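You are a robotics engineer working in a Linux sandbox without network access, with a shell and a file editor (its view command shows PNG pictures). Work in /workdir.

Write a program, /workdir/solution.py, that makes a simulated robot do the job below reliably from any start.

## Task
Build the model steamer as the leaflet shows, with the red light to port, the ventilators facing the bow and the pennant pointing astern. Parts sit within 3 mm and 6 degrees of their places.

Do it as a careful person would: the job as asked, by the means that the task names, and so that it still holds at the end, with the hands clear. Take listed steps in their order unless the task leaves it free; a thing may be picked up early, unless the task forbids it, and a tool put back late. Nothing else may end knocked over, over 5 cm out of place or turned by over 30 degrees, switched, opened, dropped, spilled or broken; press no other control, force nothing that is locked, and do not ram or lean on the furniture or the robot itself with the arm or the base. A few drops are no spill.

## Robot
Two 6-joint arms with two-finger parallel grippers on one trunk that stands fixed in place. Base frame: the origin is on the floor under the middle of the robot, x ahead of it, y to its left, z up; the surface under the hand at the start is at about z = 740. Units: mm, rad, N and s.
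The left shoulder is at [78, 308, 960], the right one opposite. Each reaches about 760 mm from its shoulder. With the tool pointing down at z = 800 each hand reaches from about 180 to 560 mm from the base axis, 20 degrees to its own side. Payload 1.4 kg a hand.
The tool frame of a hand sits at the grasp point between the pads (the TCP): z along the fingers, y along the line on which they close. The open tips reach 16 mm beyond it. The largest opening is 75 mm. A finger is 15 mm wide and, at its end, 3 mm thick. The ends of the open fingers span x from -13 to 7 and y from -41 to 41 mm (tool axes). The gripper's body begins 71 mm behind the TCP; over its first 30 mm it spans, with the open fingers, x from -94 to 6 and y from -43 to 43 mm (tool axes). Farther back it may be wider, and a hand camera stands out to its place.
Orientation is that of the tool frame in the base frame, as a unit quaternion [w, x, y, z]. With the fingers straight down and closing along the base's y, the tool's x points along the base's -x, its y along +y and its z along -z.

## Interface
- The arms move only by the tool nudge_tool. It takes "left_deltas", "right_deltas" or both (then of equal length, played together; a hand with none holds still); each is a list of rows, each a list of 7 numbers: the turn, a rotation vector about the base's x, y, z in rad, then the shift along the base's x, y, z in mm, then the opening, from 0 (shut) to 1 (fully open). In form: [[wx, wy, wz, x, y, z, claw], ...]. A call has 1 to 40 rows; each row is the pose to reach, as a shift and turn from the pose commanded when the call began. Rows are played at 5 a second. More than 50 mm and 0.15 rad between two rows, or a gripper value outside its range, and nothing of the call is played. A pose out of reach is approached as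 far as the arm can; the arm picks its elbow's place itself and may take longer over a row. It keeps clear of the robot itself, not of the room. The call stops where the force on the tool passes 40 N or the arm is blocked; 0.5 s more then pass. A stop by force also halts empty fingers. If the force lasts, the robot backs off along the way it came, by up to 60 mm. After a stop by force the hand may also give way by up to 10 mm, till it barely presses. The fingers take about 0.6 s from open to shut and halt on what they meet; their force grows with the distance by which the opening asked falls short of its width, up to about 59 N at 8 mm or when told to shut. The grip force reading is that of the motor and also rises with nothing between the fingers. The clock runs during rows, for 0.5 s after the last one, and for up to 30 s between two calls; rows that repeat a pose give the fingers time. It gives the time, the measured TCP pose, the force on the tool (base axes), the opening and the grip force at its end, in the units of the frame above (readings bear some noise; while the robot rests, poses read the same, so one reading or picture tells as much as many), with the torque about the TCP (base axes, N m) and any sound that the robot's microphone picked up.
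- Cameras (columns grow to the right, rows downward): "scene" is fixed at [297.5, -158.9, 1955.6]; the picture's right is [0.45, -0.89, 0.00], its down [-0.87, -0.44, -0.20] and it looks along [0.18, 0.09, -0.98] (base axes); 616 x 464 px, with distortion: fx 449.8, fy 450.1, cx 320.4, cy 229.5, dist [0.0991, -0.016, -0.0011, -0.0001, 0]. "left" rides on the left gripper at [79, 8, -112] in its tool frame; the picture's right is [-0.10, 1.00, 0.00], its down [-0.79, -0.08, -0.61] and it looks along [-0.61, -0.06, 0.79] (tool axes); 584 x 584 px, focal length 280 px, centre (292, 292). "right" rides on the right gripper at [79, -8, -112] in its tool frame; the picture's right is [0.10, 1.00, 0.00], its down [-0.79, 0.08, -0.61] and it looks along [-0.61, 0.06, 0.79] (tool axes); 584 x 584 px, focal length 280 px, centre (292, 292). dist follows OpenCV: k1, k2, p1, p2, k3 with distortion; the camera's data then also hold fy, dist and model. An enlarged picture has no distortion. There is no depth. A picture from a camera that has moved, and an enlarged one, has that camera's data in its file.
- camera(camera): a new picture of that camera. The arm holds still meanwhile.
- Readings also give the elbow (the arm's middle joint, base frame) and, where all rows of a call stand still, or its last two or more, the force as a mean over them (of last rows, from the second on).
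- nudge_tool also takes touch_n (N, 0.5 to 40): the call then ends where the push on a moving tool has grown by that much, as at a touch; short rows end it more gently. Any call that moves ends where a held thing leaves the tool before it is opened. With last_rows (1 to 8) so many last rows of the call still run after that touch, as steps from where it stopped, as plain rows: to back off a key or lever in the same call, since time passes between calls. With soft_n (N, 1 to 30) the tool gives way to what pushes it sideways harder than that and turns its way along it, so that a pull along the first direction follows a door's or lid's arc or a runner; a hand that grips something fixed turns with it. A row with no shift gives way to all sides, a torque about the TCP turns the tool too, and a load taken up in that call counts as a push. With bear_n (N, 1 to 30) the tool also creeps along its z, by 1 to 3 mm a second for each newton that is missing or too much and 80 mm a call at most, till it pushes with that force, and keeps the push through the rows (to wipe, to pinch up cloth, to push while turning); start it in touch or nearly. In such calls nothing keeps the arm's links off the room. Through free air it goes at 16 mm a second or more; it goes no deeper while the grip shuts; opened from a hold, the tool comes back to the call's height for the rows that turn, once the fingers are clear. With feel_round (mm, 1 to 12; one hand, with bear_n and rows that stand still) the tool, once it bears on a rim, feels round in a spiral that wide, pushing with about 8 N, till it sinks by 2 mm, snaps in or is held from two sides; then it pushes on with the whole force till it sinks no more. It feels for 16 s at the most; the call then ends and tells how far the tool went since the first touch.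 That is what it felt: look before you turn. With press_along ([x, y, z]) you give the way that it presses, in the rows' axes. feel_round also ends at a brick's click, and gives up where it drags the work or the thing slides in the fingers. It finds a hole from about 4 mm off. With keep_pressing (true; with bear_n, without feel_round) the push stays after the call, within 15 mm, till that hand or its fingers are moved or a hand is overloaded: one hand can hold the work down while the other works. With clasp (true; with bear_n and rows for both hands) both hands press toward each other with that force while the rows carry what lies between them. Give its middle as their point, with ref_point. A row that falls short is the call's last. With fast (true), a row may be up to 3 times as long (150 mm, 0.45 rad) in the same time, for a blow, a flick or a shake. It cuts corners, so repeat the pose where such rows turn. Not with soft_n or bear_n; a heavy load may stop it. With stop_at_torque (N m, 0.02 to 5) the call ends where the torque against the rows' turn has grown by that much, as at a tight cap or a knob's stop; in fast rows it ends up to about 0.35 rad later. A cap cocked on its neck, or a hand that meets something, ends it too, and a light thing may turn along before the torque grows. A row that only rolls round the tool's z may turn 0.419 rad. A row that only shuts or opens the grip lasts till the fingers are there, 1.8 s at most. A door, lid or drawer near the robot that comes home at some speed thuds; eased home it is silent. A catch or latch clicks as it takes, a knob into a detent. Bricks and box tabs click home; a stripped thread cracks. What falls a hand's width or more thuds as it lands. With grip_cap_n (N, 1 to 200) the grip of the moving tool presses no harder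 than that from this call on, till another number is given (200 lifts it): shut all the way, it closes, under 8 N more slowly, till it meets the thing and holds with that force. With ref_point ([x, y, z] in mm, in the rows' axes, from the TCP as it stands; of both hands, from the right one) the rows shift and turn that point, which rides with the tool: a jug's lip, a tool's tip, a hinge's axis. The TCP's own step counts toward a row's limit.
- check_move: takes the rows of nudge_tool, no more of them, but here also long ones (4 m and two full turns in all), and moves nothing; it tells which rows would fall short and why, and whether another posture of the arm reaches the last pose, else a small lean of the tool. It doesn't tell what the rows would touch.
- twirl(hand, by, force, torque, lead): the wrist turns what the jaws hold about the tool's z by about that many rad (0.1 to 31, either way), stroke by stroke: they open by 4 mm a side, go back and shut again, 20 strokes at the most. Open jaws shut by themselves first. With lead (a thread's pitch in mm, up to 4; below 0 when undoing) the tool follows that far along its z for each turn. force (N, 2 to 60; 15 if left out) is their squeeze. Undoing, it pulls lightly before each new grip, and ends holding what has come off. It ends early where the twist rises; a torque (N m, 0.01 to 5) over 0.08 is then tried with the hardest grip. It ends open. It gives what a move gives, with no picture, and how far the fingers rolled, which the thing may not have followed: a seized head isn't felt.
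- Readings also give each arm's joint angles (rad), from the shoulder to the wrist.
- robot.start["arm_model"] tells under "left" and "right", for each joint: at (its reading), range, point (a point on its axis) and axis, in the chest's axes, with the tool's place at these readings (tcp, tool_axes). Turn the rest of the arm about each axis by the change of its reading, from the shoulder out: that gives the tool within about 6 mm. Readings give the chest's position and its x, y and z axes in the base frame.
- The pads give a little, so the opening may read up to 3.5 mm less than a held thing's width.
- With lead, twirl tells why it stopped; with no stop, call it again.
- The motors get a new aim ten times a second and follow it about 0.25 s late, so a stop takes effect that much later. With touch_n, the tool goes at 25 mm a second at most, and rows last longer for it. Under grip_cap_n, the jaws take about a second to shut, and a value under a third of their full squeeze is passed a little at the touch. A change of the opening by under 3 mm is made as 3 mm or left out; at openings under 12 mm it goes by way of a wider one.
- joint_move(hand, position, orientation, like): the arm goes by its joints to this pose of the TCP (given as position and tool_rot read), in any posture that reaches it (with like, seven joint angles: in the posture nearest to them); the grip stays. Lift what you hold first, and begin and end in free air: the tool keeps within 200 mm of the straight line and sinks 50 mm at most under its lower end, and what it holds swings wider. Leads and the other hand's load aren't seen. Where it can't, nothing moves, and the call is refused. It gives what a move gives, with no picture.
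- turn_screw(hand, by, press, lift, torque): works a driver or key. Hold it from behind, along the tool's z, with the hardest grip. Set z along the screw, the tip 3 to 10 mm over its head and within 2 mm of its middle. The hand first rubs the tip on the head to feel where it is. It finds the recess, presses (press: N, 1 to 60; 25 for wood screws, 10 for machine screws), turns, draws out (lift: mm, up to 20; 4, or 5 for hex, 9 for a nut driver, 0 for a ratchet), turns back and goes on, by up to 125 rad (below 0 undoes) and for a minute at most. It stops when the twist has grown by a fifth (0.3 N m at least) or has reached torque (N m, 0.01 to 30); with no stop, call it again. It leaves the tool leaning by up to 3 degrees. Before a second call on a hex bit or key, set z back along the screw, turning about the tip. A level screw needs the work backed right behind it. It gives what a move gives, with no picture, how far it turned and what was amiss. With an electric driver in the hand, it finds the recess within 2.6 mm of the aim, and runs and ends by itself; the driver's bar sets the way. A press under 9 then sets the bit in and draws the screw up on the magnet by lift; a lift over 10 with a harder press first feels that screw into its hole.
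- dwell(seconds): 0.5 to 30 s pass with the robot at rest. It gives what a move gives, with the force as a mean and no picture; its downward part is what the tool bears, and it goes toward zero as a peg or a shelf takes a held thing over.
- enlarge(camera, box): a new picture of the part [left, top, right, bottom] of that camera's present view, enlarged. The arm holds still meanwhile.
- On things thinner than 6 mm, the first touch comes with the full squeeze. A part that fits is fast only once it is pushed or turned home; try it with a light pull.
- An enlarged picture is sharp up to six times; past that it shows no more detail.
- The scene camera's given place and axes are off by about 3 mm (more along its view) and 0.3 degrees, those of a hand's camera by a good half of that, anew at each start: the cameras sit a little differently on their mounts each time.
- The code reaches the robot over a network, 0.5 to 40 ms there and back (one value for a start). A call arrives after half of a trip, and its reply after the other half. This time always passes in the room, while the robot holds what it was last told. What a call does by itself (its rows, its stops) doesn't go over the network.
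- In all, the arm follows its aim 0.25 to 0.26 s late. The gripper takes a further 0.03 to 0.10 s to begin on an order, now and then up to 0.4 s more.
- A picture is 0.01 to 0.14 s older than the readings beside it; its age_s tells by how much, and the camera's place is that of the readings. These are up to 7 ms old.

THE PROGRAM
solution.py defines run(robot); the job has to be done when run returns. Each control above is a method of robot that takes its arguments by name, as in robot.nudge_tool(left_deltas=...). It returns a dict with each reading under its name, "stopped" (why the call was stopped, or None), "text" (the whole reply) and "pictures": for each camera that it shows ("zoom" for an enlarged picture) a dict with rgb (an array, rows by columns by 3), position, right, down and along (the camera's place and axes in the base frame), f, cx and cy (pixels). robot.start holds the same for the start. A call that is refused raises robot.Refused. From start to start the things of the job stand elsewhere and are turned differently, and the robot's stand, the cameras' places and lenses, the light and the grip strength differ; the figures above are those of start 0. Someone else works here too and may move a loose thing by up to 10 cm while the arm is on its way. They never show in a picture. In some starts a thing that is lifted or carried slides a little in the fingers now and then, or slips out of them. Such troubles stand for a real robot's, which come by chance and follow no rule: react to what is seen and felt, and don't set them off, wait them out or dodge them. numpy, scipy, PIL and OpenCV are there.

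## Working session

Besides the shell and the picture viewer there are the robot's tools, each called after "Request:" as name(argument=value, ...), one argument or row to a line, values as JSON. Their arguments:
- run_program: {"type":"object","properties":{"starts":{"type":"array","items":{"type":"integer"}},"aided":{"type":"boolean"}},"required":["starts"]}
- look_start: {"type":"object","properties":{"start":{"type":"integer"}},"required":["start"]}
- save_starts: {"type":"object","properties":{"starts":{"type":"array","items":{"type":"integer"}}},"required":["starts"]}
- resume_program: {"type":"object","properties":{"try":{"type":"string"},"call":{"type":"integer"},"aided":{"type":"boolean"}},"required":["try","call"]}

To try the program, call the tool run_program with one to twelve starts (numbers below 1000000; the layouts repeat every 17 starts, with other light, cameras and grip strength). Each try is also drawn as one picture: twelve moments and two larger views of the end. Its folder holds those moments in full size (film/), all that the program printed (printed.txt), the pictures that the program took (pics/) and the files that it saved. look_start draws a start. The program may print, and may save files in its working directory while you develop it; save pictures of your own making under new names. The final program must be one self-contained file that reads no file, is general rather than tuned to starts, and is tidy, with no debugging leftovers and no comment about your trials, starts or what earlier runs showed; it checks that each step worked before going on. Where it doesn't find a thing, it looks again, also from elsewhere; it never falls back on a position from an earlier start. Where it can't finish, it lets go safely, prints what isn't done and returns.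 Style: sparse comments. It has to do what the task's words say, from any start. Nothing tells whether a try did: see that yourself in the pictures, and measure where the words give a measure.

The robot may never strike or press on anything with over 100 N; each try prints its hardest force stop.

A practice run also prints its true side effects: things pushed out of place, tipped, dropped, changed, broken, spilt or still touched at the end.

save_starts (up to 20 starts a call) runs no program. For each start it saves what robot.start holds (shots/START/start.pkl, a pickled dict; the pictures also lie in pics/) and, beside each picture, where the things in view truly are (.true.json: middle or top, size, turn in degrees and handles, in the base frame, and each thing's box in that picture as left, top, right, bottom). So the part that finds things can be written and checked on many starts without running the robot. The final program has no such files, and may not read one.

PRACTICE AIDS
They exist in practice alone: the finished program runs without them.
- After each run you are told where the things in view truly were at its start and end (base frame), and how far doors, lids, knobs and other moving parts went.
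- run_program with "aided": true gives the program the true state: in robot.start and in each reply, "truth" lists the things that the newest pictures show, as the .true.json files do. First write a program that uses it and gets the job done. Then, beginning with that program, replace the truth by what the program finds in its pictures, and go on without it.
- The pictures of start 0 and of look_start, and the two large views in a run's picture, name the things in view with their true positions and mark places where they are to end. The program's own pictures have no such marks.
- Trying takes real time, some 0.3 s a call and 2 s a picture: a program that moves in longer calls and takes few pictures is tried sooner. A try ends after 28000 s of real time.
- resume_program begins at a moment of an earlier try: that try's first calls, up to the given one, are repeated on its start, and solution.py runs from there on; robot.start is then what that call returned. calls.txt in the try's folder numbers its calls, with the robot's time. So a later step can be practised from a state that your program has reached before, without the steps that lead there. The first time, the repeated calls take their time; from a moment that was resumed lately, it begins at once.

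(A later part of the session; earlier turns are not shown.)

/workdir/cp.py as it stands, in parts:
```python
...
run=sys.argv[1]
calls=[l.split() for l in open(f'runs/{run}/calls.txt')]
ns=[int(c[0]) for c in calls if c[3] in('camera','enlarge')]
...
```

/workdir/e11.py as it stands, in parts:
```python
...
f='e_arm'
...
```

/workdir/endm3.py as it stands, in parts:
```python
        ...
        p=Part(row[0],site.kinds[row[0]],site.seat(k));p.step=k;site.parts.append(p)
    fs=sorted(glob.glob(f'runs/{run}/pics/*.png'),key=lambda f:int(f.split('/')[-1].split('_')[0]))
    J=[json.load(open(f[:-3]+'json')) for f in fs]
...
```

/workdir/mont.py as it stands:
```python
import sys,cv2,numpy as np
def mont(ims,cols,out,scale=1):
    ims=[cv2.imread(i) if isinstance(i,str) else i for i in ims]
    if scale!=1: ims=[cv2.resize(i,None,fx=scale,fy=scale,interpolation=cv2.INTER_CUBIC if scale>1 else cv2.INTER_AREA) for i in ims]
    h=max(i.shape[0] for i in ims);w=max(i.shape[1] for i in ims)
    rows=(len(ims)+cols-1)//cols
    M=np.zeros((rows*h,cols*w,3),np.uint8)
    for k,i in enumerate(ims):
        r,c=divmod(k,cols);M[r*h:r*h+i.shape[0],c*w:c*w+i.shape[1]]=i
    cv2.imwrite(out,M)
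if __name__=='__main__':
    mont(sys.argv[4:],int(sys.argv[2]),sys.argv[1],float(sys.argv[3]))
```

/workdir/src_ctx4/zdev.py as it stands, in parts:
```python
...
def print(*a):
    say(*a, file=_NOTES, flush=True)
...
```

View /workdir/v/m4.png

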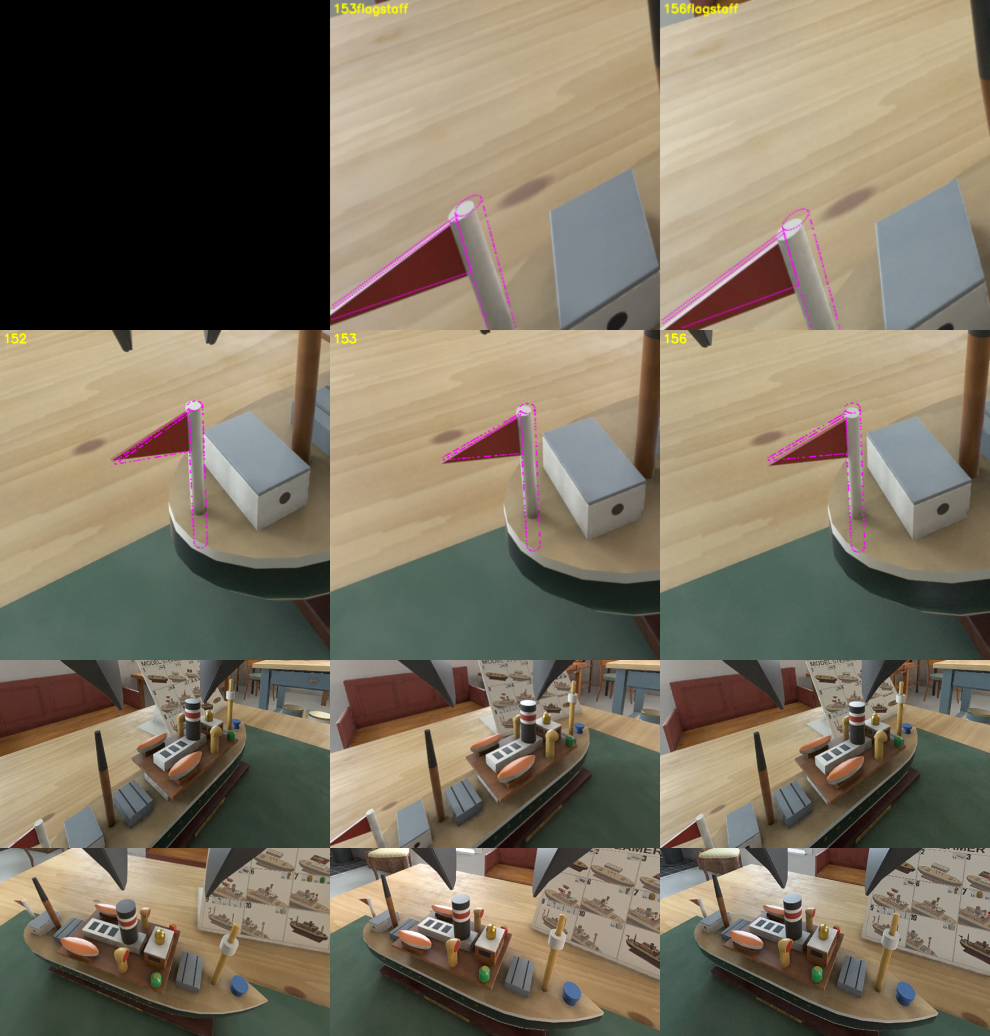

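```bash
cd /workdir && grep -n "joint_move" solution.py; python3 - <<'E'
import glob,cv2,numpy as np
from mont import mont
ims=[]
for run,n0 in [('031_start144',233),('031_start151',92),('031_start151',119),('032_start146',394),('032_start152',97)]:
    calls=[l.split() for l in open(f'runs/{run}/calls.txt')]
    ns=[int(c[0]) for c in calls if c[3] in('camera','enlarge')]
    fs=sorted([p for p in glob.glob(f'runs/{run}/pics/*.png') if '/000_' not in p],key=lambda f:int(f.split('/')[-1].split('_')[0]))
    F=dict(zip(ns,fs))
    print(run,[(c[0],c[1],c[3][:5]) for c in calls if n0-6<=int(c[0])<=n0+6])
    sel=[n for n in ns if n<n0][-3:]+[n for n in ns if n>n0][:4]
    for n in sel:
        im=cv2.imread(F[n]);im=im[::-1,::-1] if im.shape[0]==im.shape[1] else im
        im=cv2.resize((255*(im/255.)**.8).astype('u1'),(250,250),interpolation=cv2.INTER_AREA);cv2.putText(im,f'{run[-3:]} {n}',(5,20),0,.6,(0,255,255),2);ims.append(im)
mont(ims,7,'v/m.png',1.0)
E
```

```text
853:            self.read(self.robot.joint_move(hand=self.hand, position=T[:3, 3].tolist(), orientation=[w, x, y, z], like=like))
031_start144 [('227', '379.2', 'nudge'), ('228', '379.3', 'camer'), ('229', '379.3', 'enlar'), ('230', '382.4', 'nudge'), ('231', '384.8', 'nudge'), ('232', '386.7', 'nudge'), ('233', '387.7', 'joint'), ('234', '392.7', 'nudge'), ('235', '395.8', 'nudge'), ('236', '396.9', 'nudge'), ('237', '397.0', 'camer'), ('238', '397.1', 'enlar'), ('239', '405.1', 'nudge')]
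031_start151 [('86', '160.9', 'camer'), ('87', '160.9', 'enlar'), ('88', '163.4', 'nudge'), ('89', '164.6', 'nudge'), ('90', '169.4', 'nudge'), ('91', '170.3', 'nudge'), ('92', '171.3', 'joint'), ('93', '174.6', 'nudge'), ('94', '174.6', 'camer'), ('95', '174.7', 'enlar'), ('96', '174.7', 'enlar'), ('97', '175.0', 'enlar'), ('98', '178.3', 'nudge')]
031_start151 [('113', '202.1', 'camer'), ('114', '202.2', 'enlar'), ('115', '205.0', 'nudge'), ('116', '206.1', 'nudge'), ('117', '210.9', 'nudge'), ('118', '211.9', 'nudge'), ('119', '212.8', 'joint'), ('120', '216.0', 'nudge'), ('121', '216.0', 'camer'), ('122', '216.1', 'enlar'), ('123', '216.1', 'enlar'), ('124', '216.4', 'enlar'), ('125', '222.8', 'nudge')]
032_start146 [('388', '577.8', 'nudge'), ('389', '580.1', 'nudge'), ('390', '580.1', 'camer'), ('391', '580.1', 'enlar'), ('392', '582.5', 'nudge'), ('393', '583.6', 'nudge'), ('394', '584.4', 'joint'), ('395', '589.5', 'nudge'), ('396', '591.9', 'nudge'), ('397', '595.5', 'nudge'), ('398', '595.6', 'camer'), ('399', '595.6', 'enlar'), ('400', '595.6', 'enlar')]
032_start152 [('91', '162.7', 'camer'), ('92', '162.8', 'enlar'), ('93', '164.8', 'nudge'), ('94', '165.9', 'nudge'), ('95', '170.7', 'nudge'), ('96', '171.7', 'nudge'), ('97', '172.6', 'joint'), ('98', '176.7', 'nudge'), ('99', '176.7', 'camer'), ('100', '176.8', 'enlar'), ('101', '176.8', 'enlar'), ('102', '177.0', 'enlar'), ('103', '183.7', 'nudge')]
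```

View /workdir/v/m.png

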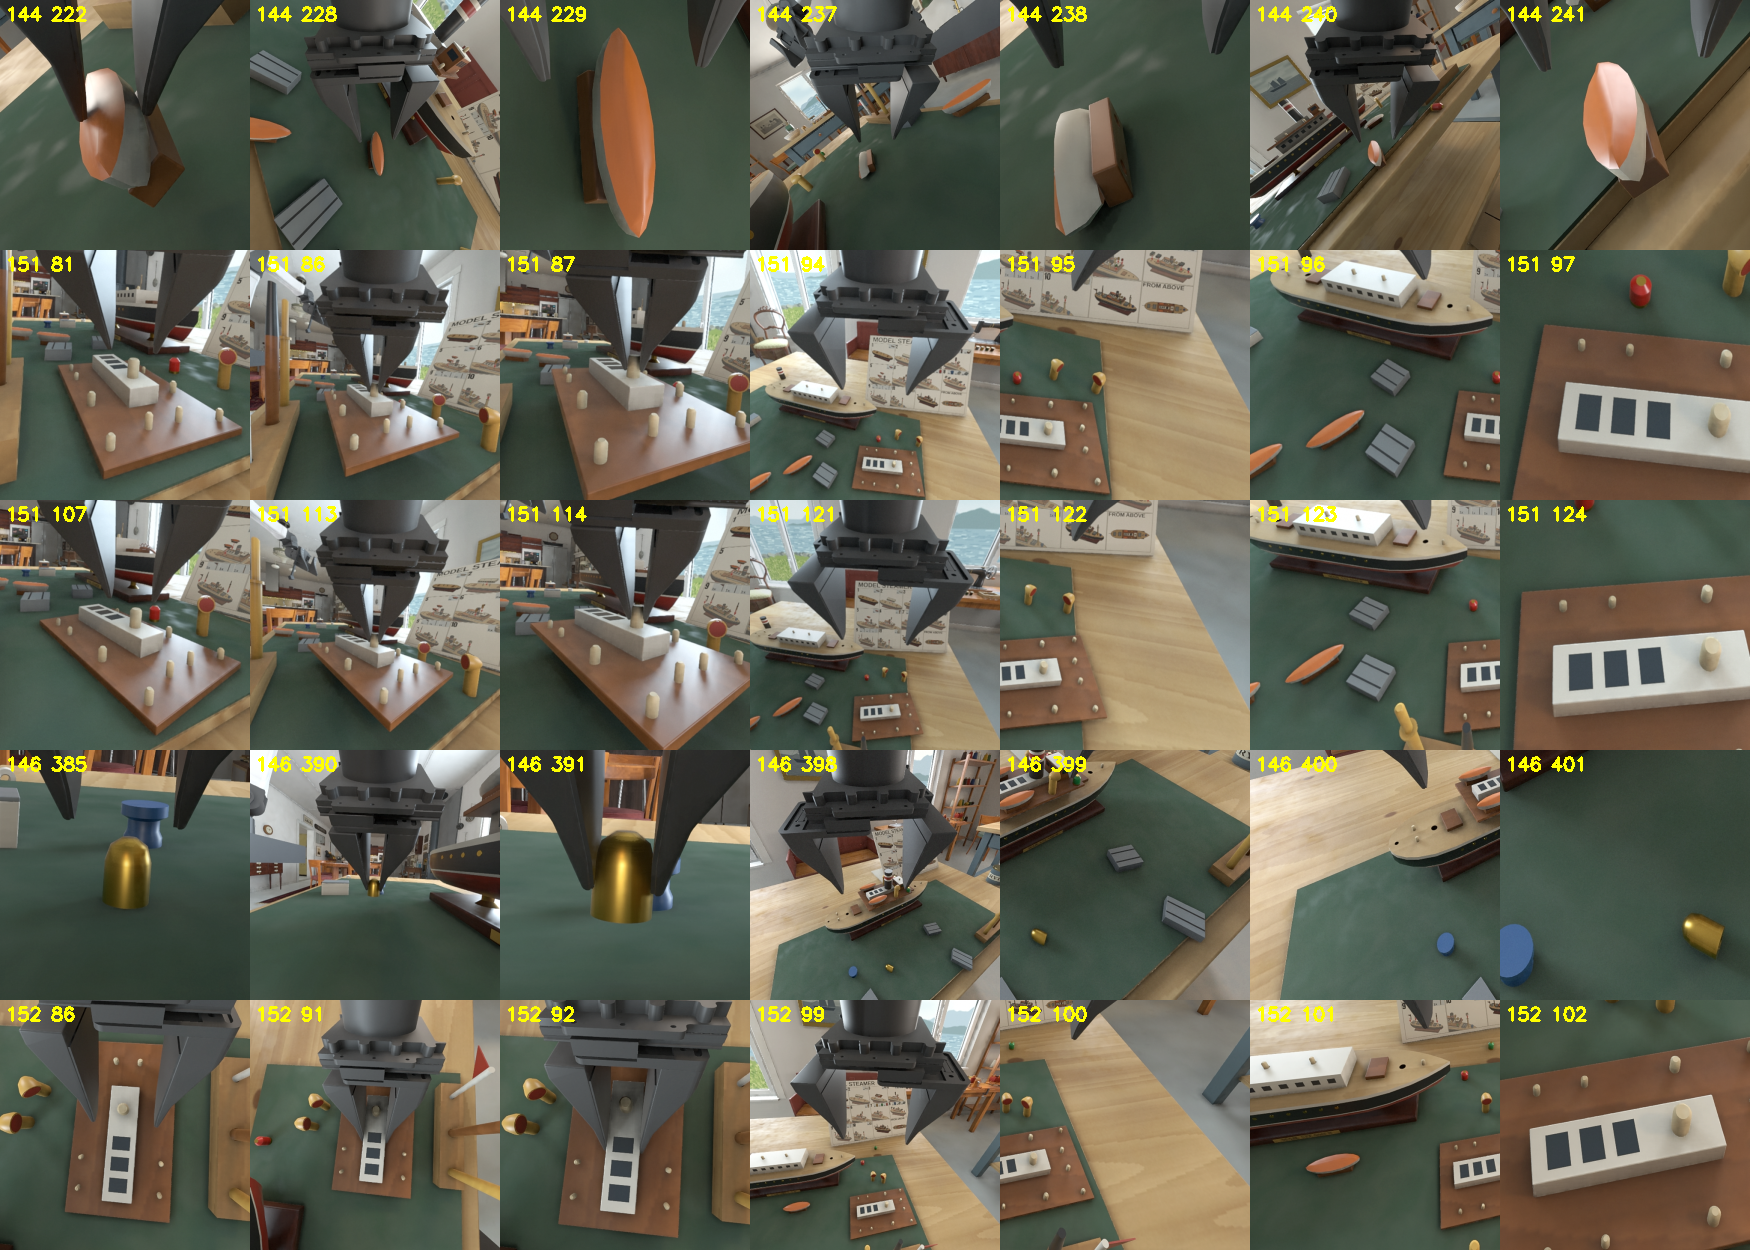

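```bash
cd /workdir && md5sum solution.py runs/031_start*/solution.py runs/032_start*/solution.py | cut -c1-32 | sort | uniq -c; python3 -m py_compile solution.py && echo compiles; grep -nE "^(import|from) " solution.py; grep -nE "\bopen\(|pickle|np\.load|imread|imwrite|truth|#D" solution.py; grep -n "print(" solution.py; for r in runs/031_* runs/032_*; do echo $r: $(tail -1 $r/printed.txt | cut -c1-90); done
```

```text
     13 dfe58f84413c0c61d02302a2bcd9d704
compiles
2:import contextlib
3:import copy
4:import itertools
5:import math
7:import cv2
8:import numpy as np
9:from scipy.sparse.csgraph import dijkstra
10:from scipy.spatial import ConvexHull
11:from scipy.spatial.transform import Rotation
2645:    print('Not in place: ' + ', '.join(undone(site)) if undone(site) else 'The steamer is built.')
runs/031_start144: The steamer is built.
runs/031_start145: The steamer is built.
runs/031_start147: The steamer is built.
runs/031_start149: The steamer is built.
runs/031_start150: The steamer is built.
runs/031_start151: The steamer is built.
runs/032_start143: Not in place: lifeboat, ventilator, ventilator, red light, green light, binnacle, capstan,
runs/032_start146: The steamer is built.
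runs/032_start148: The steamer is built.
runs/032_start152: The steamer is built.
runs/032_start153: The steamer is built.
runs/032_start156: The steamer is built.
```

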